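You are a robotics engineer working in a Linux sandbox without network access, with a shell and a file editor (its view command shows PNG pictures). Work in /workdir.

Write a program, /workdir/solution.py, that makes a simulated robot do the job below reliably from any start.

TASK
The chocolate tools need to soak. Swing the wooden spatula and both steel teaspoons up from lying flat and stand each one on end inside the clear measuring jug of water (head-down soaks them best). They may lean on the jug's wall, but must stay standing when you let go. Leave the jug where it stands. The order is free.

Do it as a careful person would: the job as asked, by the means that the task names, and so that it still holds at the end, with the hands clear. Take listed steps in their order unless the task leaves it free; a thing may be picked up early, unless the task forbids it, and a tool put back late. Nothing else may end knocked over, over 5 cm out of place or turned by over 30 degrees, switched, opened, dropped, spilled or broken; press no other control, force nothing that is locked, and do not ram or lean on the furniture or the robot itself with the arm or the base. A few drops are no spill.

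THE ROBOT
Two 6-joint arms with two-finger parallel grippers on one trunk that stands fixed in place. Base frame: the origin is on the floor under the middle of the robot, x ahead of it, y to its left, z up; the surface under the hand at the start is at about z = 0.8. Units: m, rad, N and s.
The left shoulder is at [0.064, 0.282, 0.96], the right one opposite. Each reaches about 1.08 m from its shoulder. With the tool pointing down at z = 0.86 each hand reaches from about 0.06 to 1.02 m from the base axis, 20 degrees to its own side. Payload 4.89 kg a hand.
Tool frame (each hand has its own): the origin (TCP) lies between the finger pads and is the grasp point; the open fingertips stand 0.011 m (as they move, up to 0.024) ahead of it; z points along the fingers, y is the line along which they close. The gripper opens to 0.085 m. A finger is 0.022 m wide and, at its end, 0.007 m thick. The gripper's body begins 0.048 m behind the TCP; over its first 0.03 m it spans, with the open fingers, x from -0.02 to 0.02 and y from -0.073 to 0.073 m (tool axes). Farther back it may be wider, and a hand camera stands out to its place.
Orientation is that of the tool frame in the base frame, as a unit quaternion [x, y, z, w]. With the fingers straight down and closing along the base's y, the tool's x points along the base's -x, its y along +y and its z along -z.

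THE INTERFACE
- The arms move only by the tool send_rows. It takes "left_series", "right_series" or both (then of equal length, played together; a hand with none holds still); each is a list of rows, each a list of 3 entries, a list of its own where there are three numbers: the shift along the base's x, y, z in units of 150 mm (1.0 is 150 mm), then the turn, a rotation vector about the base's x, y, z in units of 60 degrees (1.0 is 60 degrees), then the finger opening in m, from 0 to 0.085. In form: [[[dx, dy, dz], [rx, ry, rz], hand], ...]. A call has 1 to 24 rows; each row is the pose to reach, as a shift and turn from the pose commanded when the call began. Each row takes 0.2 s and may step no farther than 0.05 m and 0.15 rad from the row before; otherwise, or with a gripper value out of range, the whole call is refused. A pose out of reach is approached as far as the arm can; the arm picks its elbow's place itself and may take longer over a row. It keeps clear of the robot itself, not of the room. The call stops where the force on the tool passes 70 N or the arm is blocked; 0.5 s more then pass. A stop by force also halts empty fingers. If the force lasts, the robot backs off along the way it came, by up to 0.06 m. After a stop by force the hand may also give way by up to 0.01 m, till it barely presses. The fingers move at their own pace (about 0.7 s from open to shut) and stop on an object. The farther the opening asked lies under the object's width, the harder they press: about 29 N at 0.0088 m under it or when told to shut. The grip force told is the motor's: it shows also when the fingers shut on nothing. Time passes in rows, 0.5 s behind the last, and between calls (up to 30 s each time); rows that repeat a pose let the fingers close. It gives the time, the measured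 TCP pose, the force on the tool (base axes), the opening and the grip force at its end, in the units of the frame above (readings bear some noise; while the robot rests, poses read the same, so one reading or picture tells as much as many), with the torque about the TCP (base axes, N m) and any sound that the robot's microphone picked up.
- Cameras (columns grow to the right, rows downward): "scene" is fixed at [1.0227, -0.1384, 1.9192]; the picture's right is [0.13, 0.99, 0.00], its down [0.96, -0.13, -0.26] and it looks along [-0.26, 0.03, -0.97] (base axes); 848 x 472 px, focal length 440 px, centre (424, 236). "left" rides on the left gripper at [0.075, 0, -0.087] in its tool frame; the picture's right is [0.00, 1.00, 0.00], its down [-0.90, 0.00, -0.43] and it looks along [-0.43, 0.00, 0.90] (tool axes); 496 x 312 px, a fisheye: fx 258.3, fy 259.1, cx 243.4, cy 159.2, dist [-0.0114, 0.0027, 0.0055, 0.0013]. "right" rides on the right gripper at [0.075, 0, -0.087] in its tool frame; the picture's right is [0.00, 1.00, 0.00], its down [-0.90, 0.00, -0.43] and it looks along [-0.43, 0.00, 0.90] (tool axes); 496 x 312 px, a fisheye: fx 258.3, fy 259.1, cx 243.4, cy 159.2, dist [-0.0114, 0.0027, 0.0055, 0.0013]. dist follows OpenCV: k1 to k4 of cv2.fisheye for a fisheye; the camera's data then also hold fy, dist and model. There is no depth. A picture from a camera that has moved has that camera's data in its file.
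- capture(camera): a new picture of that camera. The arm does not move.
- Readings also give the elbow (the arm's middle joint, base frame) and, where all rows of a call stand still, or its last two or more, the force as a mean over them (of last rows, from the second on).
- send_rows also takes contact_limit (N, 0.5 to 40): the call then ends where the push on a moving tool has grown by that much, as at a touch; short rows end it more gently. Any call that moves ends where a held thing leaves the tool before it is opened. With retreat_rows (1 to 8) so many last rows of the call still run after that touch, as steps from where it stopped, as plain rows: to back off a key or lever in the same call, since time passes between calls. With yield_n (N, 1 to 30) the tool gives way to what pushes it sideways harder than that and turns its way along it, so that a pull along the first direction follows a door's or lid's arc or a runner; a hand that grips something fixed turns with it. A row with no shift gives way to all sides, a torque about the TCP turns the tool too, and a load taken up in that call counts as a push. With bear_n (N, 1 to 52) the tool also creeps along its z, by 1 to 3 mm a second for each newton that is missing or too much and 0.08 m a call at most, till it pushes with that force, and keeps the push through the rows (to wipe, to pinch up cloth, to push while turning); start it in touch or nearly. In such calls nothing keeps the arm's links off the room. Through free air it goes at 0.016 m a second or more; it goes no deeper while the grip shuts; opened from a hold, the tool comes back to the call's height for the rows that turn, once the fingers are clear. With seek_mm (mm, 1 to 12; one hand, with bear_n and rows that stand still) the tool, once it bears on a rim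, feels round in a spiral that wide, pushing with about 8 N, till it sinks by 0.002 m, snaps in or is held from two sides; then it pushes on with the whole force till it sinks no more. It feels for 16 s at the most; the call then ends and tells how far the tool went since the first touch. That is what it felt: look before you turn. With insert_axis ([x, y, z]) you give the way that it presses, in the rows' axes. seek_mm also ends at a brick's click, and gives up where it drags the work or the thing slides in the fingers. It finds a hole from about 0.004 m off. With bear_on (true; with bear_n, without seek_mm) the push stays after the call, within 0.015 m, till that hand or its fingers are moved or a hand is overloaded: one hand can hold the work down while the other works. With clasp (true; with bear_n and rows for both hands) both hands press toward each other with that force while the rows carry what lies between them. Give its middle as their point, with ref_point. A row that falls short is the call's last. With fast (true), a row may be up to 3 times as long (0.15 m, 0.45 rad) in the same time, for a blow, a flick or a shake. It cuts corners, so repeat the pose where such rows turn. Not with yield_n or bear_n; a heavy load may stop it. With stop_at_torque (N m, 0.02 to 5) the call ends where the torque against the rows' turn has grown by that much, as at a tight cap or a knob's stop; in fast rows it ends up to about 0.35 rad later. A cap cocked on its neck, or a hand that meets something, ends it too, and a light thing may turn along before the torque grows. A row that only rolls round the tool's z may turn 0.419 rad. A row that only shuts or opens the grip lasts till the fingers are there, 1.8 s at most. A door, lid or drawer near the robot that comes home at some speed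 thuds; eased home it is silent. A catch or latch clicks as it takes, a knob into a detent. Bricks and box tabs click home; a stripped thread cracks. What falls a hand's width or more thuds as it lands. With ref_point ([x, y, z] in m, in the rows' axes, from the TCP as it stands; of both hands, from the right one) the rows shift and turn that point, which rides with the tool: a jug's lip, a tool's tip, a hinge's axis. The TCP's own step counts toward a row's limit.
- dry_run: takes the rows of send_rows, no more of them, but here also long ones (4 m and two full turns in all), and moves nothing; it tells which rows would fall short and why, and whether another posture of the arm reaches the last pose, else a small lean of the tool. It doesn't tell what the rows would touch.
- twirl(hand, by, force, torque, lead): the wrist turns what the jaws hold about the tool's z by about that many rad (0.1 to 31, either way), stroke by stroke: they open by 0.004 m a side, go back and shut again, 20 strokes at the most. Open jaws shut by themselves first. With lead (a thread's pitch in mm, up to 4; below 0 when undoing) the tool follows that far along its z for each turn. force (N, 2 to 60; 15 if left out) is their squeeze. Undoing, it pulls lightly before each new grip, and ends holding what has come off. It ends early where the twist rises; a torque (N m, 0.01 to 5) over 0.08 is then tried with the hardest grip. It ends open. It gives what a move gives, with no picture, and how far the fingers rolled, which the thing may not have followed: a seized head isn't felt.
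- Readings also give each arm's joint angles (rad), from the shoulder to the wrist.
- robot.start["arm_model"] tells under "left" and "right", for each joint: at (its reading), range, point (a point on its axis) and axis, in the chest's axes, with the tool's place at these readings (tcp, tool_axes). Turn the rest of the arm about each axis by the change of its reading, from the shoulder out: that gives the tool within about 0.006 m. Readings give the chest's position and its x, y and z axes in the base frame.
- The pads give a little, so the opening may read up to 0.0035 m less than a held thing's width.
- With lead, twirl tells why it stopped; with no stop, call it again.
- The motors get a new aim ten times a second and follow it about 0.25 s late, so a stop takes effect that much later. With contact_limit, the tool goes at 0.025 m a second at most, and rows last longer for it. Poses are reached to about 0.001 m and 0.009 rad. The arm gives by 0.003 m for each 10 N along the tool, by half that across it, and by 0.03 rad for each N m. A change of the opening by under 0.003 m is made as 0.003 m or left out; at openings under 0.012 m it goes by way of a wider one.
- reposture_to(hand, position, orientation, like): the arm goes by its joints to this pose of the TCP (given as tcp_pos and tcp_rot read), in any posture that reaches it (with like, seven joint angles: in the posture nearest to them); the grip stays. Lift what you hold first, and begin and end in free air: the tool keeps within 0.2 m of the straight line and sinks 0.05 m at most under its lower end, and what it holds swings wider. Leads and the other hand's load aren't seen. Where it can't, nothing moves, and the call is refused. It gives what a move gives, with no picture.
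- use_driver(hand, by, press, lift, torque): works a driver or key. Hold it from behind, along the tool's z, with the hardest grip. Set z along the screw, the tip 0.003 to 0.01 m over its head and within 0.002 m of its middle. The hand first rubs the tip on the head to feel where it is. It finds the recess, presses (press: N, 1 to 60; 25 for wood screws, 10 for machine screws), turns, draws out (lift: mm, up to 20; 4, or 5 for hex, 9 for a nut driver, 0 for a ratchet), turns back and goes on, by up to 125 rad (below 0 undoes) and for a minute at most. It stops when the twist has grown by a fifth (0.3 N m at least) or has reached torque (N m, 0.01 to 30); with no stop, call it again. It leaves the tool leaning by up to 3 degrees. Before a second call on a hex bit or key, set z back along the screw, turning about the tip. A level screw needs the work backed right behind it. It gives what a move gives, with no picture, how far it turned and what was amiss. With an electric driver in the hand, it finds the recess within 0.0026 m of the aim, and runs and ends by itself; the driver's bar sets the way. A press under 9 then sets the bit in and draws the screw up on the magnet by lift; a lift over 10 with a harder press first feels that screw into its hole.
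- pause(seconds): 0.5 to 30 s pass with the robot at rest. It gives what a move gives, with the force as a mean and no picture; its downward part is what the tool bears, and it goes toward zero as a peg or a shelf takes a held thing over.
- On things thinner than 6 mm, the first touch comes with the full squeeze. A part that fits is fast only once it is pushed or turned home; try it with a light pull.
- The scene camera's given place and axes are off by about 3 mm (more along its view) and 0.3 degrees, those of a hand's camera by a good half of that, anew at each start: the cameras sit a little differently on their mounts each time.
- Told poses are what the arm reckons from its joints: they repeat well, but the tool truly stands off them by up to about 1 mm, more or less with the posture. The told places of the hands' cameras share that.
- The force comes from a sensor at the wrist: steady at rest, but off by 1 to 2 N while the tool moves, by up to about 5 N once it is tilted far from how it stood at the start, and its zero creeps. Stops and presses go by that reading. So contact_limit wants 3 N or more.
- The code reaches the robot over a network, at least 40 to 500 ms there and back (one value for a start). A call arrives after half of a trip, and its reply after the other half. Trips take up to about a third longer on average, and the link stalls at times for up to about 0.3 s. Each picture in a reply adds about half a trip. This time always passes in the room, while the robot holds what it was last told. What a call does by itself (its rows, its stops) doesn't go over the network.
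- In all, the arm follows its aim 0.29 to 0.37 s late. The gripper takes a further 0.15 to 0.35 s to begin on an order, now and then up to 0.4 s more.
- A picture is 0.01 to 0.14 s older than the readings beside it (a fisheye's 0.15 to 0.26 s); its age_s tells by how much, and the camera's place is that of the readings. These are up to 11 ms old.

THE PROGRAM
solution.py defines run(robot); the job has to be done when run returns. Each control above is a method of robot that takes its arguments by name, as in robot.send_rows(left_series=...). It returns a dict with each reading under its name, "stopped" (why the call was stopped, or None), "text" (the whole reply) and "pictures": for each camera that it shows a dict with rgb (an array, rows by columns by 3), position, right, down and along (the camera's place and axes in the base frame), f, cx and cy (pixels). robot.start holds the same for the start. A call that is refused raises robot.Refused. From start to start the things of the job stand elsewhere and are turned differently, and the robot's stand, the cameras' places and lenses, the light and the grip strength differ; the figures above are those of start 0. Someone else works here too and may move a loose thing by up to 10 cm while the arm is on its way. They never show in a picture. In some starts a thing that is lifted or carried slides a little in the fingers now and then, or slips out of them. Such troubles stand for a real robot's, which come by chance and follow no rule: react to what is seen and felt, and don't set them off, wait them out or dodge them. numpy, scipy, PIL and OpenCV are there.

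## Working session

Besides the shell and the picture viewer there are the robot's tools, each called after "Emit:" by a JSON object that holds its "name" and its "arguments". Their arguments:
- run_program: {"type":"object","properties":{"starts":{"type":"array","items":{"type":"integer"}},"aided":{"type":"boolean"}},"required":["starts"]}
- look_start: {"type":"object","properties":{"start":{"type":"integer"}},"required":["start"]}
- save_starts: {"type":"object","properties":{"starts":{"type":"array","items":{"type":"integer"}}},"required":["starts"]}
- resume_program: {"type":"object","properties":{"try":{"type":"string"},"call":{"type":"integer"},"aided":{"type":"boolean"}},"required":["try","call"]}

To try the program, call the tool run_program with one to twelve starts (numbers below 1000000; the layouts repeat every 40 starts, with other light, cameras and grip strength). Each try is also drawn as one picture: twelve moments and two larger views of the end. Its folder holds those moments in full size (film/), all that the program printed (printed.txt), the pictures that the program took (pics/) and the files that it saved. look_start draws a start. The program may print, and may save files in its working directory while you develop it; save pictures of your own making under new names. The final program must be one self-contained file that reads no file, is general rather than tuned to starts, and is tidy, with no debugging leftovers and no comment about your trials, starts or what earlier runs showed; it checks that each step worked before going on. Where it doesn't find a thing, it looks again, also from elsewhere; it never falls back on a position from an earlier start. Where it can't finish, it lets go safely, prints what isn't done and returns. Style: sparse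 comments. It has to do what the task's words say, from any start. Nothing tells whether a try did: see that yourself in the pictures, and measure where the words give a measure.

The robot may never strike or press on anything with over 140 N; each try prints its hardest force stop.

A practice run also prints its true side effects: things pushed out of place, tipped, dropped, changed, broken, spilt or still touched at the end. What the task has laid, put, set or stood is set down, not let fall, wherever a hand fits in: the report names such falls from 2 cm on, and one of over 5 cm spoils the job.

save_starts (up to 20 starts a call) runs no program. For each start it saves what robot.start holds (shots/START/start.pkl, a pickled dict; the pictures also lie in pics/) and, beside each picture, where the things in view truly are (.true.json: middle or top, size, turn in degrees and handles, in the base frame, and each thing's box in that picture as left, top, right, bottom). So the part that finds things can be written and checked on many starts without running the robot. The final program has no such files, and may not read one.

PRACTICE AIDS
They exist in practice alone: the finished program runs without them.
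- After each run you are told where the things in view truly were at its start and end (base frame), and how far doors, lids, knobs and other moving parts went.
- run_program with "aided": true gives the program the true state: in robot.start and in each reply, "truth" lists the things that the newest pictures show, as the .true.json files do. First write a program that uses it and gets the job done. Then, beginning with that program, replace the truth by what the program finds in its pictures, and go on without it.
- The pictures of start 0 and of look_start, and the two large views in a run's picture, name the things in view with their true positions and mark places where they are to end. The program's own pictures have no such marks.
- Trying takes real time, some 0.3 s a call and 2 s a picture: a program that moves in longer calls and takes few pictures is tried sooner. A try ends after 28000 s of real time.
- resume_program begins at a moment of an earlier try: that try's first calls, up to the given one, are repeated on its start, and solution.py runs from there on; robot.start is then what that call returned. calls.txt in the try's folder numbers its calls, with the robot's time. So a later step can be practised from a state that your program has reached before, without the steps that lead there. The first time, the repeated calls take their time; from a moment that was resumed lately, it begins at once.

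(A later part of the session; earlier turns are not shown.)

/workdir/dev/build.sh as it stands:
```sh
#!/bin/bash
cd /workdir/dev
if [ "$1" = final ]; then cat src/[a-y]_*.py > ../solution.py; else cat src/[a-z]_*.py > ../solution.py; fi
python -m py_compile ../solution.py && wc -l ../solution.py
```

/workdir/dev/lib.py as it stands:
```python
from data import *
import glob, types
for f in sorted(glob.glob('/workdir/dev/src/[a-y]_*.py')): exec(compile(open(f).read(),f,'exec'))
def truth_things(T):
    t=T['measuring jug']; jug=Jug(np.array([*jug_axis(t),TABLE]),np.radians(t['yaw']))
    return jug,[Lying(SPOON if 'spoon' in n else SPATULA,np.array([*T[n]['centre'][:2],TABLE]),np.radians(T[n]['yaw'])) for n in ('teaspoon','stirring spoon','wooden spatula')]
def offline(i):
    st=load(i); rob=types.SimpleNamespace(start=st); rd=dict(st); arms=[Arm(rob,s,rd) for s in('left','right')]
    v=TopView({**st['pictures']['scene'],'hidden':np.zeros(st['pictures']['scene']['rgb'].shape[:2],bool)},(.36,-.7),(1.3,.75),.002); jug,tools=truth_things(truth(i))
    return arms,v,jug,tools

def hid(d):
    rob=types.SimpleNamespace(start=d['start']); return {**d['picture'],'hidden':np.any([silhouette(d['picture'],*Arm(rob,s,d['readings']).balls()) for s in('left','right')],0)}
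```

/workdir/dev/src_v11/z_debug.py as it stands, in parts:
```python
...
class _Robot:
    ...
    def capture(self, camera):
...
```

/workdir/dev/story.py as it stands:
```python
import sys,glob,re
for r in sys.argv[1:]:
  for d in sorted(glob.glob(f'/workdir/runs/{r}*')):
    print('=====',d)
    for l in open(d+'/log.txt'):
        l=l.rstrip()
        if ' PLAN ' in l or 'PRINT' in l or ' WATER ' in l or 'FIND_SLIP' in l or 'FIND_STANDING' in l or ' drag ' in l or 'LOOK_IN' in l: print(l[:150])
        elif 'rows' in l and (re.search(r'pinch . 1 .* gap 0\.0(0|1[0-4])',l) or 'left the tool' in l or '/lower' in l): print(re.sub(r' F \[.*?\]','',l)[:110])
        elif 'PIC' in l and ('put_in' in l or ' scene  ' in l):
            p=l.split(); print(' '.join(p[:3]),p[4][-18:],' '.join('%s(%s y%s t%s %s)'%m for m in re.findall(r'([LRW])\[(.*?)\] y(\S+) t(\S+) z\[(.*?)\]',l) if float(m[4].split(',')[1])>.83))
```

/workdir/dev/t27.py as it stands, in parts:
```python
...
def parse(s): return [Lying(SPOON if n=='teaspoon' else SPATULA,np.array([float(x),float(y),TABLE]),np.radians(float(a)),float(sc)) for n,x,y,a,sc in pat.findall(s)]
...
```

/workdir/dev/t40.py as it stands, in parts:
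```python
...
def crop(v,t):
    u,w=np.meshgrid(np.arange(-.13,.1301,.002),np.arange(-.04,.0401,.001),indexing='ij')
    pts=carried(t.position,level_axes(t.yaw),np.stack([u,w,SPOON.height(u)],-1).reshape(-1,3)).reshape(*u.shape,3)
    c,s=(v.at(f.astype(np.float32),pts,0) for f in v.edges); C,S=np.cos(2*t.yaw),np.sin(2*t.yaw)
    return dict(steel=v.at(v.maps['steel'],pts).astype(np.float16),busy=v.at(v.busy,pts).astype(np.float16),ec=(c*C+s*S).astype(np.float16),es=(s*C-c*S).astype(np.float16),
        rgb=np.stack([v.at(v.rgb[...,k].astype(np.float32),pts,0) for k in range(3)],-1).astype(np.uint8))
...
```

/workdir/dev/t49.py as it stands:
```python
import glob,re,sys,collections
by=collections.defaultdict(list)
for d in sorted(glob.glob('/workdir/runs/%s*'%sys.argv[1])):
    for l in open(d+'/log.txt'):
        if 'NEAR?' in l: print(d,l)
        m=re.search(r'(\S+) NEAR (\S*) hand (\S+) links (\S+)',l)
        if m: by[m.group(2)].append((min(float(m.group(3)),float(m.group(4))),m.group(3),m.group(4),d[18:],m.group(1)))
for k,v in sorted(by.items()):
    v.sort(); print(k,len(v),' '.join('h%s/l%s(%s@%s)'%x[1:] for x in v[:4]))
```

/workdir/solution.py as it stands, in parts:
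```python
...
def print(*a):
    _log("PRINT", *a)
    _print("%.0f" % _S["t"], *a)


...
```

```bash
cd /workdir/dev; grep -c LEANT ../runs/037*/log.txt; grep -h LEANT ../runs/037*/log.txt | head; python t49.py 037; python story.py 037_start338 | cut -c1-170
```

```text
../runs/037_start320/log.txt:0
../runs/037_start323/log.txt:0
../runs/037_start324/log.txt:0
../runs/037_start325/log.txt:0
../runs/037_start327/log.txt:0
../runs/037_start330/log.txt:0
../runs/037_start332/log.txt:0
../runs/037_start336/log.txt:0
../runs/037_start337/log.txt:0
../runs/037_start338/log.txt:0
clear_hands 1 h20/l54(start324@233.9)
clear_hands/withdraw/park 1 h9/l58(start324@235.5)
clear_hands/withdraw/rise 2 h9/l25(start320@261.3) h11/l27(start320@347.1)
put_in 1 h6/l70(start320@533.6)
put_in/let_go 90 h-14/l-8(start327@325.3) h-13/l-11(start325@389.6) h-13/l-13(start324@230.7) h-11/l-12(start336@324.6)
put_in/lower 66 h-1/l88(start320@552.4) h-0/l10(start320@342.2) h-0/l10(start327@115.9) h-0/l10(start330@281.8)
take/drag 4 h7/l14(start325@36.0) h135/l11(start323@31.9) h181/l19(start323@33.7) h183/l20(start323@34.5)
take/drag/rise 1 h7/l14(start325@39.9)
take/hover_over/go 1 h150/l21(start320@179.9)
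take/pick_up 9 h104/l8(start323@230.2) h106/l15(start323@234.0) h104/l16(start323@236.3) h106/l16(start323@234.8)
===== /workdir/runs/037_start338
   9.1 PLAN [Grip(right u-0.012 tilt-15 rev1 skew0 c0.19), teaspoon(0.680 -0.320 y60 s1.00)] 12.6s
  42.3   rows take/pick_up r 3 [0.9414, -0.1012, 0.9262] gap 0.0 stopped in row 3 (right hand): the held thing
  42.3 PRINT Trying again: the right hand did not arrive (stopped in row 3 (right hand): the held thing left the tool; the commanded pose is now the m
  50.3 PLAN [Grip(left u-0.003 tilt0 rev1 skew-10 c0.51), teaspoon(0.680 0.440 y300 s1.00)] 4.7s
  84.5   rows take/pick_up l 3 [0.9041, 0.1788, 0.8542] gap 0.0 stopped in row 3 (left hand): the held thing l
  84.5 PRINT Trying again: the left hand did not arrive (stopped in row 3 (left hand): the held thing left the tool; the commanded pose is now the mea
  94.1 PLAN [Grip(left u-0.003 tilt0 rev0 skew-10 c0.30), teaspoon(0.680 0.440 y300 s1.00)] 4.2s
 135.5   rows take/pick_up l 3 [0.8988, 0.1831, 0.8539] gap 0.0 stopped in row 3 (left hand): the held thing l
 135.5 PRINT Trying again: the left hand did not arrive (stopped in row 3 (left hand): the held thing left the tool; the commanded pose is now the mea
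 149.4 PLAN [Grip(left u-0.003 tilt0 rev0 skew0 c0.04), teaspoon(0.680 0.440 y300 s1.00)] 4.4s
 204.3   rows take/lay_down l 3 [0.6789, 0.4418, 0.8546] gap 0.0 stopped in row 3 (left hand): the held thing 
 204.3 PRINT Trying again: the left hand did not arrive (stopped in row 3 (left hand): the held thing left the tool; the commanded pose is now the mea
 213.1 PLAN [Grip(left u-0.033 tilt56 rev0 skew0 c0.00), None] 0.0s
 246.6   rows put_in/look_at_jug/go l 22 [0.6559, 0.3647, 0.9653] gap 0.0 stopped in row 7 (left hand): the he
 246.6 PRINT Trying again: the left hand did not arrive (stopped in row 7 (left hand): the held thing left the tool; the commanded pose is now the mea
 252.8 PLAN [Grip(left u-0.033 tilt56 rev0 skew0 c0.00), None] 0.0s
291.4 PIC 14 put_in/look_at_jug L(0.641, -0.045, 1.041 y140 t97 0.972, 1.109)
 291.4 PRINT Trying again: the teaspoon has rolled in the fingers
 314.2 PLAN [Grip(left u-0.033 tilt56 rev0 skew0 c0.00), None] 0.0s
352.2 PIC 17 put_in/look_at_jug L(0.642, -0.044, 1.042 y155 t66 0.974, 1.11)
 352.2 FIND_SLIP [0.001, 0.0] 0.1s
 355.0 PRINT Trying again: the teaspoon has rolled in the fingers
 363.0   rows clear_hands/withdraw/lay_down l 3 [0.6465, 0.4989, 0.8524] gap 0.0 stopped in row 3 (left hand):
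 363.0 PRINT Backing off: the left hand did not arrive (stopped in row 3 (left hand): the held thing left the tool; the commanded pose is now the meas
 372.7 PLAN [Grip(left u-0.033 tilt56 rev0 skew0 c0.00), None] 0.0s
410.0 PIC 20 put_in/look_at_jug L(0.641, -0.044, 1.042 y155 t66 0.974, 1.11)
 410.0 FIND_SLIP [0.004, 0.017] 0.0s
 412.7 PRINT Trying again: the teaspoon has rolled in the fingers
 434.2 PLAN [Grip(left u-0.033 tilt56 rev0 skew0 c0.00), None] 0.0s
471.4 PIC 23 put_in/look_at_jug L(0.643, -0.042, 1.04 y140 t97 0.971, 1.108)
 471.4 PRINT Trying again: the teaspoon has rolled in the fingers
 492.4 PLAN [Grip(right u-0.003 tilt-15 rev1 skew0 c0.14), teaspoon(0.680 -0.320 y60 s1.00)] 2.8s
 541.7 PLAN [Grip(right u-0.033 tilt56 rev0 skew0 c0.00), None] 0.0s
578.2 PIC 27 put_in/look_at_jug R(0.63, -0.217, 1.044 y-170 t68 0.976, 1.111)
 578.2 FIND_SLIP [-0.002, 0.033] 0.1s
 588.3   rows put_in/lower r 8 [0.6639, -0.1323, 0.9383] gap 0.0076
 591.5   rows put_in/lower r 10 [0.6642, -0.1327, 0.9263] gap 0.0076
592.8 PIC 28 put_in/lower R(0.676, -0.13, 0.885 y-169 t85 0.815, 0.955)
605.0 PIC 29 let_go/look_at_jug R(0.685, -0.13, 0.872 y-175 t79 0.802, 0.942)
 605.0 FIND_STANDING [0.082, 0.735] 0.0s
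 610.6 PLAN [Grip(left u-0.033 tilt56 rev0 skew0 c0.00), None] 0.0s
650.4 PIC 32 put_in/look_at_jug L(0.619, -0.049, 1.04 y64 t100 0.97, 1.11) R(0.685, -0.13, 0.872 y-175 t79 0.802, 0.942)
 650.4 PRINT Trying again: the teaspoon has rolled in the fingers
 675.1 PLAN [Grip(left u-0.033 tilt56 rev0 skew0 c0.00), None] 0.0s
717.4 PIC 35 put_in/look_at_jug L(0.621, -0.048, 1.041 y62 t100 0.972, 1.11) R(0.685, -0.13, 0.872 y-175 t79 0.802, 0.942)
 717.4 PRINT Trying again: the teaspoon has rolled in the fingers
 742.2 PLAN [Grip(left u-0.033 tilt56 rev0 skew0 c0.00), None] 0.0s
784.2 PIC 38 put_in/look_at_jug L(0.625, -0.049, 1.042 y44 t67 0.973, 1.11) R(0.685, -0.13, 0.872 y-175 t79 0.802, 0.942)
 784.2 FIND_SLIP [0.0, 0.0] 0.1s
 794.5   rows put_in/lower l 8 [0.6391, -0.1503, 0.9401] gap 0.008
 797.7   rows put_in/lower l 10 [0.6393, -0.1504, 0.9272] gap 0.008
799.0 PIC 39 put_in/lower L(0.634, -0.159, 0.879 y78 t85 0.808, 0.95) R(0.685, -0.13, 0.872 y-175 t79 0.802, 0.942)
811.6 PIC 40 let_go/look_at_jug L(0.631, -0.165, 0.872 y73 t82 0.801, 0.944) R(0.685, -0.131, 0.872 y-177 t79 0.802, 0.942)
 811.6 FIND_STANDING [4.185, 0.724] 0.0s
 819.3 PLAN [Grip(left u-0.035 tilt50 rev0 skew0 c0.00), None] 0.0s
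855.2 PIC 43 put_in/look_at_jug L(0.631, -0.165, 0.872 y73 t82 0.801, 0.944) R(0.685, -0.131, 0.872 y-177 t79 0.802, 0.942) W(0.698, -0.06, 1.106 y120 t58 0.976, 1.235)
 855.2 FIND_SLIP [-0.002, 0.001] 0.0s
 865.6   rows put_in/lower l 8 [0.6131, -0.0732, 1.0123] gap 0.012
 869.7   rows put_in/lower l 24 [0.6128, -0.073, 0.9963] gap 0.012 TOUCH
871.0 PIC 44 put_in/lower L(0.63, -0.165, 0.872 y72 t81 0.801, 0.944) R(0.685, -0.131, 0.872 y-179 t79 0.802, 0.942) W(0.625, -0.093, 0.952 y-63 t97 0.803, 1.1)
878.2 PIC 45 put_in/let_go L(0.63, -0.165, 0.872 y71 t81 0.801, 0.944) R(0.685, -0.131, 0.872 y-179 t79 0.802, 0.942) W(0.62, -0.09, 0.951 y-57 t99 0.803, 1.099)
 878.2 FIND_STANDING [2.146, 0.947] 0.0s
 883.5 PRINT The spatula and both teaspoons stand in the jug.
883.5 PIC 46 L[0.63, L(0.63, -0.165, 0.872 y71 t81 0.801, 0.944) R(0.685, -0.131, 0.872 y-179 t79 0.802, 0.942) W(0.62, -0.09, 0.951 y-57 t99 0.803, 1.099)
```

```bash
cd /workdir/dev; ./build.sh final; awk 'length>120' ../solution.py | wc -l; grep -n "open(\|pickle\|truth\|_log\|import" ../solution.py; grep -n "#" ../solution.py; python - <<'E'
import ast,re,collections
s=open('/workdir/solution.py').read()
words=collections.Counter(re.findall(r'[A-Za-z_]\w*',s))
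t=ast.parse(s)
names=set()
for n in ast.walk(t):
    if isinstance(n,(ast.FunctionDef,ast.ClassDef)): names.add(n.name)
    if isinstance(n,ast.Name) and isinstance(n.ctx,ast.Store): names.add(n.id)
    if isinstance(n,ast.arg): names.add(n.arg)
print([n for n in names if words[n]<2])
E
cp ../solution.py solution_final_v11.py
```

```text
1416 ../solution.py
0
8:from collections import Counter
9:from contextlib import suppress
10:from dataclasses import dataclass
11:from functools import cache, partial
12:from itertools import chain, product
14:import cv2
15:import numpy as np
16:from scipy import ndimage
17:from scipy.spatial.transform import Rotation
152:# ---------------------------------------------------------------- seeing
317:        # Unlike a tray's rim, a teaspoon's neck has wood on both sides.
432:# ---------------------------------------------------------------- the arms
435:# Joint ranges that keep an arm off itself and the other arm, and away from singular postures.
634:# ---------------------------------------------------------------- planning
906:        # The spout, opposite the handle, gives a leaning tool no hold.
938:        # A flat blade wedges what it meets, and rides over the thin end of the handle.
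1041:# ---------------------------------------------------------------- the job
1299:            # Bearing on the floor hard enough to feel it keeps rolling this teaspoon: stop just short.
['__post_init__']
```

Emit:
{"name": "run_program", "arguments": {"starts": [30,31,32,33,34,35,36,37,38,39]}}

```text
start 30: the program ran to its end; ended at 471 s after 245 calls; force stops 0; side effects: none; picture: runs/038_start30/film.png
truly, at the start (base frame, m): stirring spoon middle [1.088, 0.164, 0.807], turned 100.0 degrees; measuring jug middle [0.659, -0.17, 0.872], turned 2.0 degrees; teaspoon middle [1.014, -0.169, 0.807], turned 164.0 degrees; wooden spatula middle [0.682, 0.143, 0.806], turned 128.0 degrees
truly, at the end (base frame, m): stirring spoon middle [0.625, -0.2, 0.872], turned 66.0 degrees; measuring jug middle [0.659, -0.17, 0.872], turned 2.0 degrees; teaspoon middle [0.681, -0.169, 0.872], turned -169.0 degrees; wooden spatula middle [0.62, -0.125, 0.95], turned -58.0 degrees
Trying again: the left hand did not arrive (stopped in row 3 (left hand): the held thing left the tool; the commanded pose is now the measured one)
The spatula and both teaspoons stand in the jug.

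start 31: the program ran to its end; ended at 336 s after 217 calls; force stops 0; side effects: none; picture: runs/038_start31/film.png
truly, at the start (base frame, m): stirring spoon middle [0.936, 0.2, 0.807], turned 122.0 degrees; measuring jug middle [0.607, -0.295, 0.872], turned -139.0 degrees; teaspoon middle [0.827, -0.091, 0.807], turned 36.0 degrees; wooden spatula middle [0.652, 0.112, 0.806], turned -50.0 degrees
truly, at the end (base frame, m): stirring spoon middle [0.644, -0.309, 0.872], turned 123.0 degrees; measuring jug middle [0.607, -0.295, 0.872], turned -139.0 degrees; teaspoon middle [0.587, -0.306, 0.872], turned 29.0 degrees; wooden spatula middle [0.622, -0.233, 0.951], turned -92.0 degrees
Trying again: the right hand did not arrive (stopped in row 1 (right hand): the held thing left the tool; the commanded pose is now the measured one)
The spatula and both teaspoons stand in the jug.

start 32: the program ran to its end; ended at 579 s after 310 calls; force stops 0; side effects: none; picture: runs/038_start32/film.png
truly, at the start (base frame, m): stirring spoon middle [1.085, 0.263, 0.807], turned 11.0 degrees; measuring jug middle [0.81, -0.031, 0.872], turned -69.0 degrees; teaspoon middle [1.011, -0.071, 0.807], turned -164.0 degrees; wooden spatula middle [0.741, 0.205, 0.806], turned 16.0 degrees
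truly, at the end (base frame, m): stirring spoon middle [0.839, -0.028, 0.872], turned 159.0 degrees; measuring jug middle [0.81, -0.031, 0.872], turned -69.0 degrees; teaspoon middle [0.811, 0.02, 0.872], turned -86.0 degrees; wooden spatula middle [0.762, -0.044, 0.95], turned 33.0 degrees
Trying again: the right hand did not arrive (stopped in row 3 (right hand): the held thing left the tool; the commanded pose is now the measured one)
Trying again: the left hand did not arrive (stopped in row 3 (left hand): the held thing left the tool; the commanded pose is now the measured one)
Trying again: the teaspoon has rolled in the fingers
Trying again: the teaspoon has rolled in the fingers
The spatula and both teaspoons stand in the jug.

start 33: the program ran to its end; ended at 254 s after 164 calls; force stops 0; side effects: none; picture: runs/038_start33/film.png
truly, at the start (base frame, m): stirring spoon middle [1.015, 0.15, 0.807], turned 106.0 degrees; measuring jug middle [0.878, -0.005, 0.872], turned 5.0 degrees; teaspoon middle [0.944, -0.214, 0.807], turned -25.0 degrees; wooden spatula middle [0.72, 0.207, 0.806], turned 49.0 degrees
truly, at the end (base frame, m): stirring spoon middle [0.892, -0.022, 0.872], turned 160.0 degrees; measuring jug middle [0.878, -0.005, 0.872], turned 5.0 degrees; teaspoon middle [0.874, 0.028, 0.872], turned -109.0 degrees; wooden spatula middle [0.823, -0.039, 0.952], turned 38.0 degrees
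The spatula and both teaspoons stand in the jug.

start 34: the program ran to its end; ended at 433 s after 238 calls; force stops 0; side effects: spilled 9 ml or g; something was spilt; picture: runs/038_start34/film.png
truly, at the start (base frame, m): stirring spoon middle [1.011, 0.096, 0.807], turned -3.0 degrees; measuring jug middle [0.688, 0.051, 0.872], turned 175.0 degrees; teaspoon middle [0.868, -0.154, 0.807], turned 59.0 degrees; wooden spatula middle [0.621, 0.313, 0.806], turned -84.0 degrees
truly, at the end (base frame, m): stirring spoon middle [0.711, 0.015, 0.872], turned 102.0 degrees; measuring jug middle [0.688, 0.051, 0.872], turned 175.0 degrees; teaspoon middle [0.73, 0.074, 0.872], turned -135.0 degrees; wooden spatula middle [0.655, 0.067, 0.95], turned -19.0 degrees
The spatula and both teaspoons stand in the jug.

start 35: the program ran to its end; ended at 393 s after 251 calls; force stops 0; side effects: none; picture: runs/038_start35/film.png
truly, at the start (base frame, m): stirring spoon middle [1.048, 0.085, 0.807], turned -169.0 degrees; measuring jug middle [0.754, -0.328, 0.872], turned 108.0 degrees; teaspoon middle [0.949, -0.213, 0.807], turned 85.0 degrees; wooden spatula middle [0.766, 0.066, 0.806], turned -37.0 degrees
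truly, at the end (base frame, m): stirring spoon middle [0.742, -0.312, 0.872], turned -64.0 degrees; measuring jug middle [0.754, -0.328, 0.872], turned 108.0 degrees; teaspoon middle [0.794, -0.342, 0.872], turned 179.0 degrees; wooden spatula middle [0.735, -0.388, 0.951], turned 62.0 degrees
The spatula and both teaspoons stand in the jug.

start 36: the program ran to its end; ended at 357 s after 225 calls; force stops 0; side effects: none; picture: runs/038_start36/film.png
truly, at the start (base frame, m): stirring spoon middle [0.827, 0.393, 0.807], turned -103.0 degrees; measuring jug middle [0.661, -0.243, 0.872], turned 141.0 degrees; teaspoon middle [1.031, -0.272, 0.807], turned 97.0 degrees; wooden spatula middle [0.691, 0.091, 0.806], turned -65.0 degrees
truly, at the end (base frame, m): stirring spoon middle [0.653, -0.283, 0.872], turned 50.0 degrees; measuring jug middle [0.661, -0.243, 0.872], turned 141.0 degrees; teaspoon middle [0.708, -0.254, 0.872], turned 172.0 degrees; wooden spatula middle [0.645, -0.208, 0.951], turned -58.0 degrees
truly, parts that move: ink pad lid turns from 0 (shut) to 178 (open) degrees: 178 at the start, 178 to 178 on the way, 178 at the end; peg jaw turns from 0 (shut) to 14 (open) degrees: -0 at the start, -0 to -0 on the way, -0 at the end
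The spatula and both teaspoons stand in the jug.

start 37: the program ran to its end; ended at 298 s after 173 calls; force stops 0; side effects: none; picture: runs/038_start37/film.png
truly, at the start (base frame, m): stirring spoon middle [0.952, 0.225, 0.807], turned 16.0 degrees; measuring jug middle [0.676, -0.202, 0.872], turned 112.0 degrees; teaspoon middle [1.027, -0.071, 0.807], turned -10.0 degrees; wooden spatula middle [0.729, 0.369, 0.806], turned -102.0 degrees
truly, at the end (base frame, m): stirring spoon middle [0.65, -0.232, 0.872], turned 24.0 degrees; measuring jug middle [0.676, -0.202, 0.872], turned 112.0 degrees; teaspoon middle [0.713, -0.235, 0.872], turned 150.0 degrees; wooden spatula middle [0.68, -0.164, 0.951], turned -88.0 degrees
The spatula and both teaspoons stand in the jug.

start 38: the program ran to its end; ended at 620 s after 358 calls; force stops 0; side effects: none; picture: runs/038_start38/film.png
truly, at the start (base frame, m): stirring spoon middle [0.867, 0.159, 0.807], turned -111.0 degrees; measuring jug middle [0.687, -0.29, 0.872], turned 27.0 degrees; teaspoon middle [0.864, -0.187, 0.807], turned -66.0 degrees; wooden spatula middle [0.703, 0.424, 0.806], turned 85.0 degrees
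truly, at the end (base frame, m): stirring spoon middle [0.659, -0.264, 0.872], turned -65.0 degrees; measuring jug middle [0.687, -0.29, 0.872], turned 27.0 degrees; teaspoon middle [0.71, -0.296, 0.872], turned -172.0 degrees; wooden spatula middle [0.658, -0.347, 0.951], turned 74.0 degrees
Trying again: the right hand did not arrive (stopped in row 3 (right hand): the held thing left the tool; the commanded pose is now the measured one)
Trying again: the left hand did not arrive (stopped in row 3 (left hand): the held thing left the tool; the commanded pose is now the measured one)
Trying again: missed the teaspoon
Trying again: the left hand did not arrive (stopped in row 1 (left hand): the held thing left the tool; the commanded pose is now the measured one)
Trying again: the teaspoon has rolled in the fingers
The spatula and both teaspoons stand in the jug.

start 39: the program ran to its end; ended at 702 s after 380 calls; force stops 0; side effects: none; picture: runs/038_start39/film.png
truly, at the start (base frame, m): stirring spoon middle [0.818, 0.385, 0.807], turned -89.0 degrees; measuring jug middle [0.609, -0.055, 0.872], turned -2.0 degrees; teaspoon middle [0.9, -0.146, 0.807], turned -45.0 degrees; wooden spatula middle [0.634, 0.166, 0.806], turned 24.0 degrees
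truly, at the end (base frame, m): stirring spoon middle [0.588, -0.094, 0.872], turned 79.0 degrees; measuring jug middle [0.609, -0.055, 0.872], turned -2.0 degrees; teaspoon middle [0.626, -0.04, 0.872], turned -157.0 degrees; wooden spatula middle [0.555, -0.02, 0.95], turned -40.0 degrees
Trying again: the right hand did not arrive (stopped in row 3 (right hand): the held thing left the tool; the commanded pose is now the measured one)
Trying again: the teaspoon has rolled in the fingers
Trying again: the teaspoon has rolled in the fingers
Trying again: the teaspoon has rolled in the fingers
Backing off: the left hand did not arrive (stopped in row 8 (left hand): the held thing left the tool; the commanded pose is now the measured one)
The spatula and both teaspoons stand in the jug.
```

View /workdir/runs/038_start34/film.png

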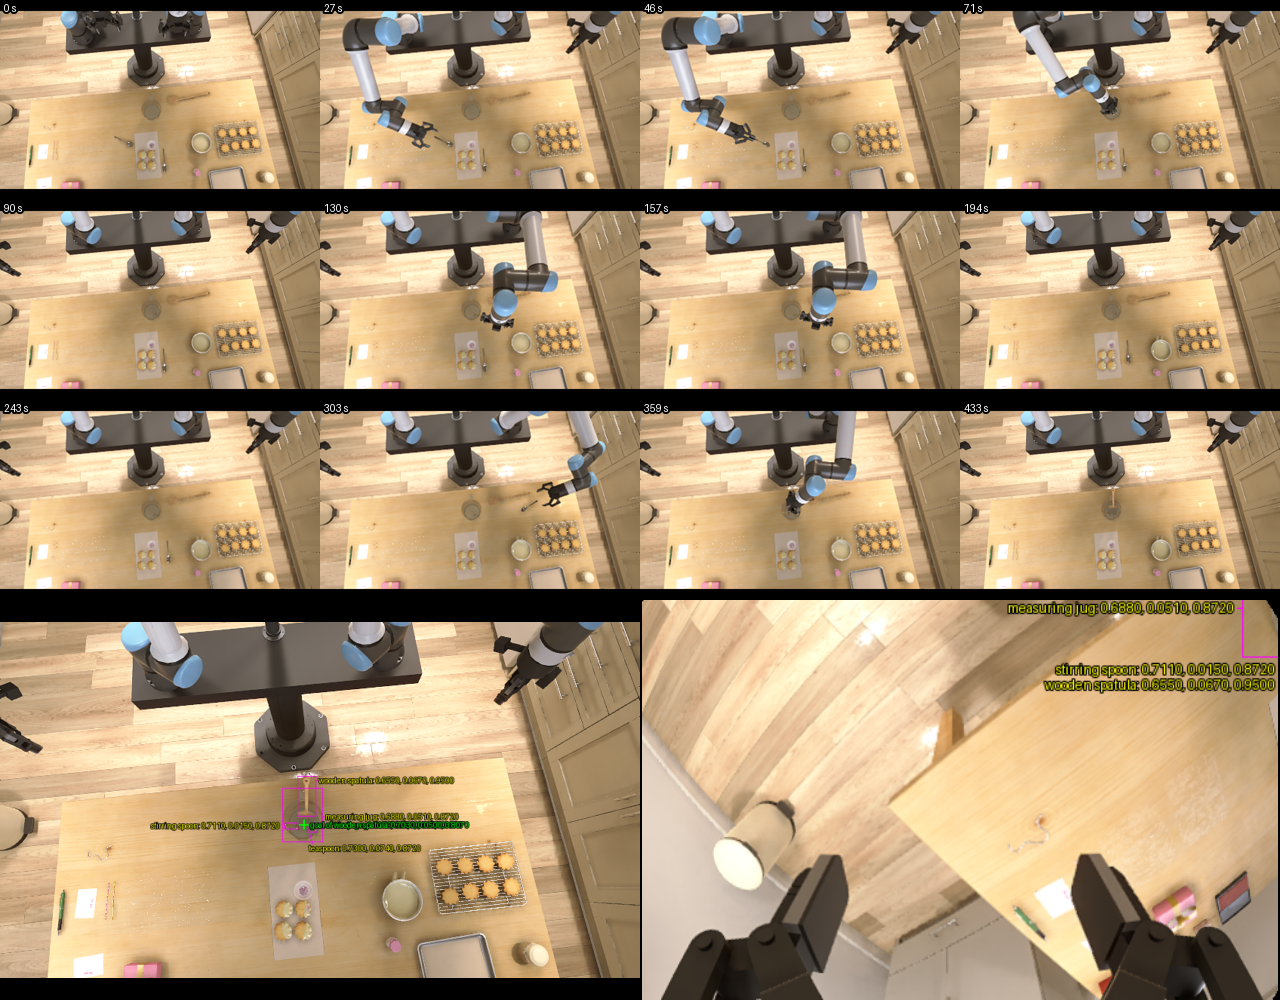

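```bash
cd /workdir; ls runs/038_start34/pics runs/038_start34/film; cat runs/038_start34/calls.txt | grep -v dry_run | awk '{printf "%s:%s:%s  ", $1,$2,$4}'
```

```text
runs/038_start34/film:
00_0s.png
01_27s.png
02_46s.png
03_71s.png
04_90s.png
05_130s.png
06_157s.png
07_194s.png
08_243s.png
09_303s.png
10_359s.png
11_433s.png

runs/038_start34/pics:
000_left.json
000_left.png
000_right.json
000_right.png
000_scene.json
000_scene.png
002_scene.json
002_scene.png
009_left.json
009_left.png
017_right.json
017_right.png
039_right.json
039_right.png
050_right.json
050_right.png
063_right.json
063_right.png
068_scene.json
068_scene.png
074_left.json
074_left.png
080_left.json
080_left.png
087_left.json
087_left.png
093_left.json
093_left.png
101_left.json
101_left.png
119_scene.json
119_scene.png
124_right.json
124_right.png
132_left.json
132_left.png
136_left.json
136_left.png
143_right.json
143_right.png
150_left.json
150_left.png
157_left.json
157_left.png
187_left.json
187_left.png
191_left.json
191_left.png
210_left.json
210_left.png
219_left.json
219_left.png
231_left.json
231_left.png
235_scene.json
235_scene.png
239_left.json
239_left.png
257_left.json
257_left.png
266_left.json
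266_left.png
272_left.json
272_left.png
1:1.2:pause  2:1.4:capture  4:6.2:send_rows  6:9.1:send_rows  7:10.3:pause  8:10.6:capture  10:22.5:send_rows  12:27.3:send_rows  13:28.6:pause  14:28.8:capture  15:33.6:send_rows  17:35.1:send_rows  18:36.2:send_rows  20:40.2:send_rows  21:41.3:send_rows  22:43.0:send_rows  24:44.6:send_rows  26:46.4:send_rows  28:52.3:send_rows  30:54.0:send_rows  31:55.2:pause  32:55.5:capture  34:58.1:send_rows  36:65.4:send_rows  38:69.9:send_rows  39:71.1:pause  40:71.4:capture  41:72.6:send_rows  42:74.1:send_rows  44:76.0:send_rows  46:77.7:send_rows  48:79.8:send_rows  49:81.9:send_rows  50:83.1:pause  51:83.4:capture  53:88.4:send_rows  54:89.6:pause  55:89.9:capture  57:109.2:send_rows  58:110.5:pause  59:110.7:capture  61:119.5:send_rows  62:120.5:send_rows  63:121.8:pause  64:122.0:capture  66:136.0:send_rows  67:137.1:send_rows  68:138.4:pause  69:138.6:capture  71:147.6:send_rows  72:148.6:send_rows  73:149.9:pause  74:150.1:capture  76:163.0:send_rows  78:164.8:send_rows  79:166.0:pause  80:166.2:capture  81:170.8:send_rows  83:172.8:send_rows  84:173.8:send_rows  86:178.2:send_rows  88:182.3:send_rows  90:184.6:send_rows  91:186.1:send_rows  92:187.1:send_rows  94:192.4:send_rows  95:193.7:pause  96:193.9:capture  98:203.7:send_rows  99:204.9:pause  100:205.2:capture  102:211.2:send_rows  104:215.8:send_rows  105:217.8:send_rows  106:219.1:pause  107:219.3:capture  109:224.8:send_rows  110:226.0:pause  111:226.3:capture  113:232.2:send_rows  115:235.8:send_rows  116:237.1:pause  117:237.3:capture  119:243.1:send_rows  121:247.9:send_rows  122:249.2:pause  123:249.4:capture  125:262.4:send_rows  127:264.8:send_rows  128:266.0:pause  129:266.2:capture  130:270.7:send_rows  132:272.2:send_rows  133:273.2:send_rows  135:277.5:send_rows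  136:278.6:send_rows  137:280.3:send_rows  139:282.0:send_rows  141:283.7:send_rows  143:287.4:send_rows  145:289.1:send_rows  147:293.8:send_rows  148:294.9:send_rows  149:296.6:send_rows  151:298.9:send_rows  153:300.8:send_rows  154:302.9:send_rows  155:304.1:pause  156:304.4:capture  158:308.8:send_rows  159:310.1:pause  160:310.3:capture  161:314.8:send_rows  163:316.4:send_rows  164:317.5:send_rows  166:321.5:send_rows  167:322.6:send_rows  168:324.0:send_rows  170:325.7:send_rows  172:327.4:send_rows  174:333.4:send_rows  176:335.9:send_rows  177:337.1:pause  178:337.4:capture  180:339.8:send_rows  182:347.1:send_rows  184:351.3:send_rows  185:352.6:pause  186:352.8:capture  187:354.0:send_rows  188:355.5:send_rows  190:357.4:send_rows  192:359.1:send_rows  194:361.0:send_rows  195:362.9:send_rows  196:364.1:pause  197:364.4:capture  199:369.7:send_rows  200:371.0:pause  201:371.2:capture  203:378.5:send_rows  204:379.8:pause  205:380.0:capture  206:384.5:send_rows  208:386.4:send_rows  209:387.4:send_rows  211:391.6:send_rows  212:392.7:send_rows  213:394.4:send_rows  214:396.1:send_rows  216:397.8:send_rows  218:399.5:send_rows  220:404.8:send_rows  221:406.0:pause  222:406.3:capture  224:409.1:send_rows  226:416.3:send_rows  228:419.9:send_rows  229:421.2:pause  230:421.4:capture  231:422.6:send_rows  232:424.3:send_rows  234:426.8:send_rows  235:428.1:pause  236:428.3:capture  238:432.5:send_rows  
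```

```bash
cd /workdir/runs/038_start34; python - <<'E'
from PIL import Image
ims=[Image.open('pics/068_scene.png').crop((330,200,760,472)).resize((860,544)),Image.open('pics/119_scene.png').crop((330,200,760,472)).resize((860,544))]
hand=[Image.open('pics/%s_left.png'%n) for n in ('074','080','087','093','101','132')]
W=Image.new('RGB',(1720,544+624))
for i,m in enumerate(ims): W.paste(m,(860*i,0))
for i,m in enumerate(hand): W.paste(m,(520*(i%3),544+312*(i//3)))
W.save('/workdir/dev/z.png')
E
cat pics/101_left.json
```

```text
{"position": [0.9615, 0.1696, 1.0349], "right": [-0.6271, -0.7789, -0.0053], "down": [-0.6703, 0.543, -0.5058], "along": [0.397, -0.3136, -0.8627], "f": 258.3, "cx": 243.4, "cy": 159.2, "fy": 259.1, "dist": [-0.0114, 0.0027, 0.0055, 0.0013], "model": "fisheye", "age_s": 0.236}
```

View /workdir/dev/z.png

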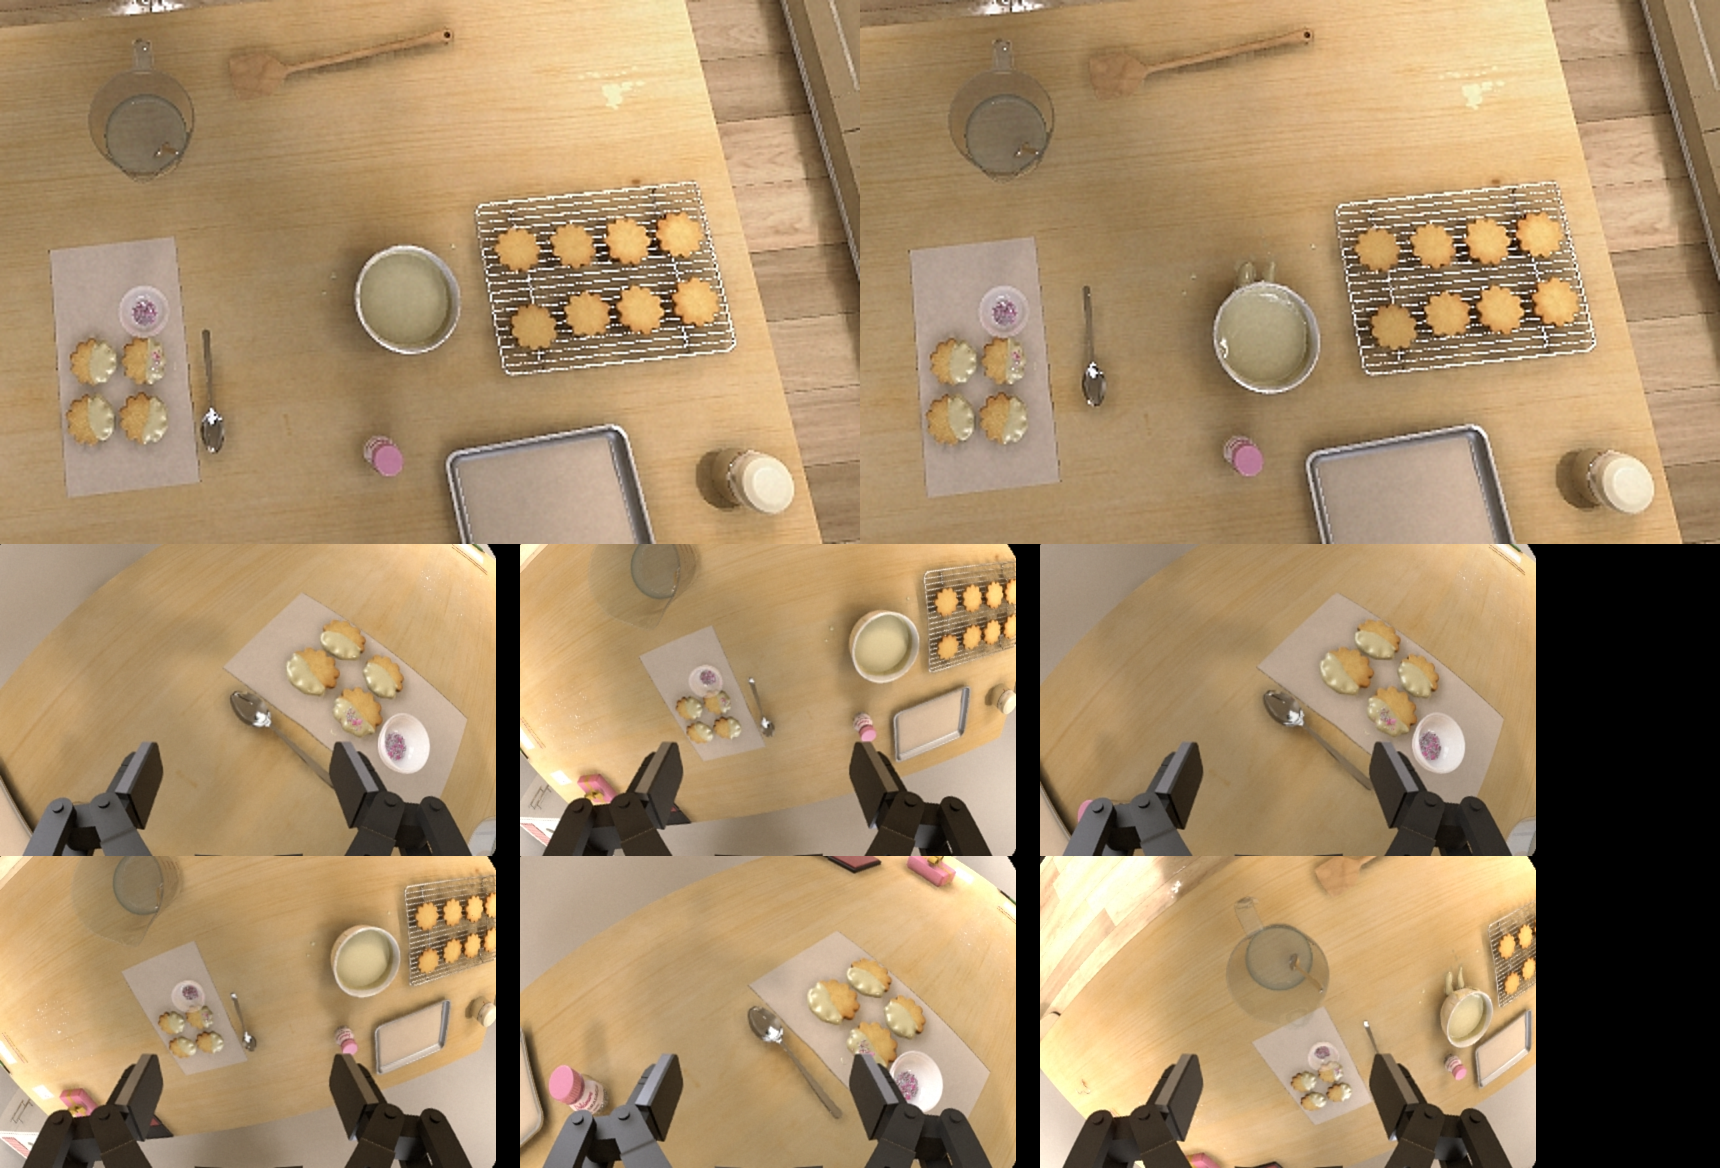

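```bash
cd /workdir; cat > solution.py <<'E'
import pickle
def run(robot):
    r = robot.pause(seconds=0.5)
    print(r["text"])
    r = robot.capture(camera="scene")
    print([t for t in r["truth"] if "bowl" in t["name"]])
    for t in r["truth"]:
        print(t["name"], t.get("size"), t.get("foot_top_z") or t.get("top_z"))
E
```

```text
(no output)
```

Emit:
{"name": "resume_program", "arguments": {"try": "038_start34", "call": 86, "aided": true}}

```text
start 34: the program ran to its end; ended at 180 s after 2 calls; force stops 0; side effects: spilled 12 ml or g; chocolate bowl was pushed out of place; chocolate bowl is still touched; something was spilt; picture: runs/039_start34/film.png
truly, at the start (base frame, m): stirring spoon middle [1.011, 0.096, 0.807], turned -3.0 degrees; measuring jug middle [0.688, 0.051, 0.872], turned 175.0 degrees; teaspoon middle [0.868, -0.154, 0.807], turned 59.0 degrees; wooden spatula middle [0.621, 0.313, 0.806], turned -84.0 degrees
truly, at the end (base frame, m): stirring spoon middle [1.011, 0.096, 0.807], turned -3.0 degrees; measuring jug middle [0.688, 0.051, 0.872], turned 175.0 degrees; teaspoon middle [0.73, 0.074, 0.872], turned -135.0 degrees; wooden spatula middle [0.621, 0.313, 0.806], turned -84.0 degrees; far left dipped cookie middle [1.035, 0.014, 0.804], turned -90.0 degrees; sprinkled dipped cookie middle [0.969, 0.02, 0.804], turned -90.0 degrees; sheet of baking paper middle [0.97, -0.006, 0.8], its own corners [[0.827, 0.073, 0.8], [0.828, -0.086, 0.8], [1.113, -0.085, 0.8], [1.112, 0.074, 0.8]], 100% lying open; far right dipped cookie middle [1.03, -0.049, 0.804], turned -90.0 degrees; small glass bowl of sprinkles middle [0.913, 0.027, 0.815], turned -90.0 degrees; near right dipped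 cookie middle [0.965, -0.04, 0.804], turned -90.0 degrees; jar of silver dragees middle [1.1, 0.285, 0.83], turned -80.0 degrees; lid middle [1.1, 0.285, 0.857], turned -80.0 degrees; white bowl of melted chocolate middle [0.95, 0.33, 0.843], turned -92.0 degrees; plain cookie middle [0.979, 0.486, 0.825], turned -97.0 degrees; steel chilling tray middle [1.185, 0.47, 0.808], turned -87.0 degrees; paper tray liner middle [1.185, 0.47, 0.802], its own corners [[1.113, 0.559, 0.802], [1.123, 0.374, 0.802], [1.257, 0.381, 0.802], [1.248, 0.566, 0.802]], 100% lying open
time: 179.4
left_tcp_pos: [1.0465, 0.1001, 0.8269]
left_tcp_rot: [0.833, -0.288, 0.446, 0.152]
left_wrist_force: [-1.4, -0.3, 0.1]
left_mean force: [-1.55, 0.05, 0.44]
left_ft_torque: [-0.01, -0.11, 0.12]
left_finger_gap: 0.0
left_gripper_force: 20.7
left_joint angles: [0.073, 1.386, 0.0, 0.593, 2.875, 1.089, 2.784]
left_elbow: [0.4761, 0.3821, 1.039]
right_tcp_pos: [0.4838, -0.5995, 1.1805]
right_tcp_rot: [0.342, 0.94, -0.001, 0.004]
right_wrist_force: [-0.4, -0.4, 0.1]
right_mean force: [-0.47, -0.48, 0.01]
right_ft_torque: [0.07, -0.06, -0.01]
right_finger_gap: 0.0851
right_gripper_force: 0.2
right_joint angles: [-0.696, -0.122, 0.0, 1.592, 1.477, 1.571, 0.002]
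right_elbow: [0.025, -0.3818, 1.3819]
chest position: [-0.0, -0.0001, 0.9601]
chest axes: [[1.0, 0.0, 0.0001], [0.0, 1.0, 0.0], [-0.0001, 0.0, 1.0]]
hardest press of base, trunk or arm so far: 69 N
[{'name': 'small glass bowl of sprinkles', 'centre': [0.913, 0.027, 0.815], 'size': [0.06, 0.059, 0.029], 'yaw': -90.0, 'tilt': 0, 'foot_top_z': [0.8, 0.829]}, {'name': 'white bowl of melted chocolate', 'centre': [0.95, 0.33, 0.843], 'size': [0.122, 0.119, 0.063], 'yaw': -92.0, 'tilt': 32, 'foot_top_z': [0.78, 0.906]}]
stirring spoon [0.14, 0.029, 0.014] [0.8, 0.814]
measuring jug [0.173, 0.12, 0.145] [0.8, 0.945]
teaspoon [0.14, 0.029, 0.014] [0.802, 0.942]
wooden spatula [0.297, 0.057, 0.011] [0.8, 0.811]
far left dipped cookie [0.057, 0.057, 0.008] [0.8, 0.808]
sprinkled dipped cookie [0.053, 0.055, 0.008] [0.8, 0.808]
sheet of baking paper None 0.8
far right dipped cookie [0.057, 0.056, 0.008] [0.8, 0.808]
small glass bowl of sprinkles [0.06, 0.059, 0.029] [0.8, 0.829]
near right dipped cookie [0.055, 0.052, 0.008] [0.8, 0.808]
jar of silver dragees [0.038, 0.038, 0.06] [0.8, 0.86]
lid [0.032, 0.032, 0.012] [0.851, 0.863]
white bowl of melted chocolate [0.122, 0.119, 0.063] [0.78, 0.906]
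plain cookie [0.054, 0.052, 0.007] [0.821, 0.828]
steel chilling tray [0.21, 0.16, 0.016] [0.8, 0.816]
paper tray liner None 0.802
```

```bash
cd /workdir/dev; cp solution_final_v11.py ../solution.py; cat data.py; ls ../shots | tr '\n' ' '; cat ../runs/038_start34/pics/068_scene.json; cat t47.py
```

```text
import pickle, json, numpy as np, os
IDS=sorted(int(x) for x in os.listdir('/workdir/shots'))
def load(i): return pickle.load(open(f'/workdir/shots/{i}/start.pkl','rb'))
def truth(i):
    d={}
    for c in('left','right','scene'):
        for t in json.load(open(f'/workdir/shots/{i}/pics/000_{c}.true.json'))['things']: d[t['name']]=t
    return d
def jug_axis(t):
    y=np.radians(t['yaw']); return np.array(t['centre'][:2])-.0143*np.array([np.cos(y),np.sin(y)])
0 1 10 11 12 120 121 122 123 124 125 126 127 128 129 13 130 131 132 133 134 135 136 137 138 139 14 15 16 17 18 19 2 200 201 202 203 204 205 206 207 208 209 210 211 212 213 214 215 216 217 218 219 220 221 222 223 224 225 226 227 228 229 260 261 262 263 264 265 266 267 268 269 3 4 40 41 42 43 44 45 46 47 48 49 5 50 51 52 53 54 55 56 57 58 59 6 7 8 80 81 82 83 84 85 86 87 88 89 9 90 91 92 93 94 95 96 97 98 99 {"position": [0.9059, 0.084, 1.9424], "right": [0.1019, 0.9948, 0.0], "down": [0.9651, -0.0989, -0.2424], "along": [-0.2411, 0.0247, -0.9702], "f": 448.2, "cx": 424.0, "cy": 236.0, "age_s": 0.062}from lib import *
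def breakdown(room,arm,grip,tool,skew):
    position,yaw=tool.position[None],np.array([tool.yaw])
    tcp, axes = grip.pose(position, level_axes(yaw), skew)
    up = room.way_up(carried(position, level_axes(yaw), grip.shape.points))
    way = tcp + np.array([0 * up, LIFT * up, *np.linspace(0.05 * up, grip.hover(axes, up), 4)])
    j = arm.solve(way, axes[None]); hand=hand_points(grip.opening(skew),.02)
    l,h,_,_=room.clearance(arm,j,hand); w=room.clearance(arm,j[-1:],hand_points(WIDE,.02))[1]
    return 'strain %s price %.2f crowd %.2f links %s hand %s wide %.3f'%(strain(j)[:,0].round(2),grip.price(skew),room.crowding(arm,j[[0,-1]],hand)[0],l[:,0].round(3),h[:,0].round(3),w[0,0])
if __name__=='__main__':
  for i,k,side,grip,skew in ((3,0,1,Hook(SPOON,.046,np.radians(56)),84),(3,0,1,Grip(SPOON,-.042,np.radians(-25),True),40),(12,0,1,Grip(SPOON,-.003,np.radians(-32),True),30),(12,0,0,Grip(SPOON,-.033,np.radians(56)),0)):
    arms,v,jug,tools=offline(i); tool=tools[k]; room=Room(v,jug,[],[tool]+[o for o in tools if o is not tool])
    print(i,jug.position.round(2),breakdown(room,arms[side],grip,tool,np.radians(skew)))
```

Emit:
{"name": "save_starts", "arguments": {"starts": [20,21,22,23,24,25,26,27,28,29,30,31,32,33,34,35,36,37,38,39]}}

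```text
shots/20: start.pkl, pics/000_scene.true.json, pics/000_right.true.json, pics/000_left.true.json
shots/21: start.pkl, pics/000_scene.true.json, pics/000_right.true.json, pics/000_left.true.json
shots/22: start.pkl, pics/000_scene.true.json, pics/000_right.true.json, pics/000_left.true.json
shots/23: start.pkl, pics/000_scene.true.json, pics/000_right.true.json, pics/000_left.true.json
shots/24: start.pkl, pics/000_scene.true.json, pics/000_right.true.json, pics/000_left.true.json
shots/25: start.pkl, pics/000_scene.true.json, pics/000_right.true.json, pics/000_left.true.json
shots/26: start.pkl, pics/000_scene.true.json, pics/000_right.true.json, pics/000_left.true.json
shots/27: start.pkl, pics/000_scene.true.json, pics/000_right.true.json, pics/000_left.true.json
shots/28: start.pkl, pics/000_scene.true.json, pics/000_right.true.json, pics/000_left.true.json
shots/29: start.pkl, pics/000_scene.true.json, pics/000_right.true.json, pics/000_left.true.json
shots/30: start.pkl, pics/000_scene.true.json, pics/000_right.true.json, pics/000_left.true.json
shots/31: start.pkl, pics/000_scene.true.json, pics/000_right.true.json, pics/000_left.true.json
shots/32: start.pkl, pics/000_scene.true.json, pics/000_right.true.json, pics/000_left.true.json
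shots/33: start.pkl, pics/000_scene.true.json, pics/000_right.true.json, pics/000_left.true.json
shots/34: start.pkl, pics/000_scene.true.json, pics/000_right.true.json, pics/000_left.true.json
shots/35: start.pkl, pics/000_scene.true.json, pics/000_right.true.json, pics/000_left.true.json
shots/36: start.pkl, pics/000_scene.true.json, pics/000_right.true.json, pics/000_left.true.json
shots/37: start.pkl, pics/000_scene.true.json, pics/000_right.true.json, pics/000_left.true.json
shots/38: start.pkl, pics/000_scene.true.json, pics/000_right.true.json, pics/000_left.true.json
shots/39: start.pkl, pics/000_scene.true.json, pics/000_right.true.json, pics/000_left.true.json
```

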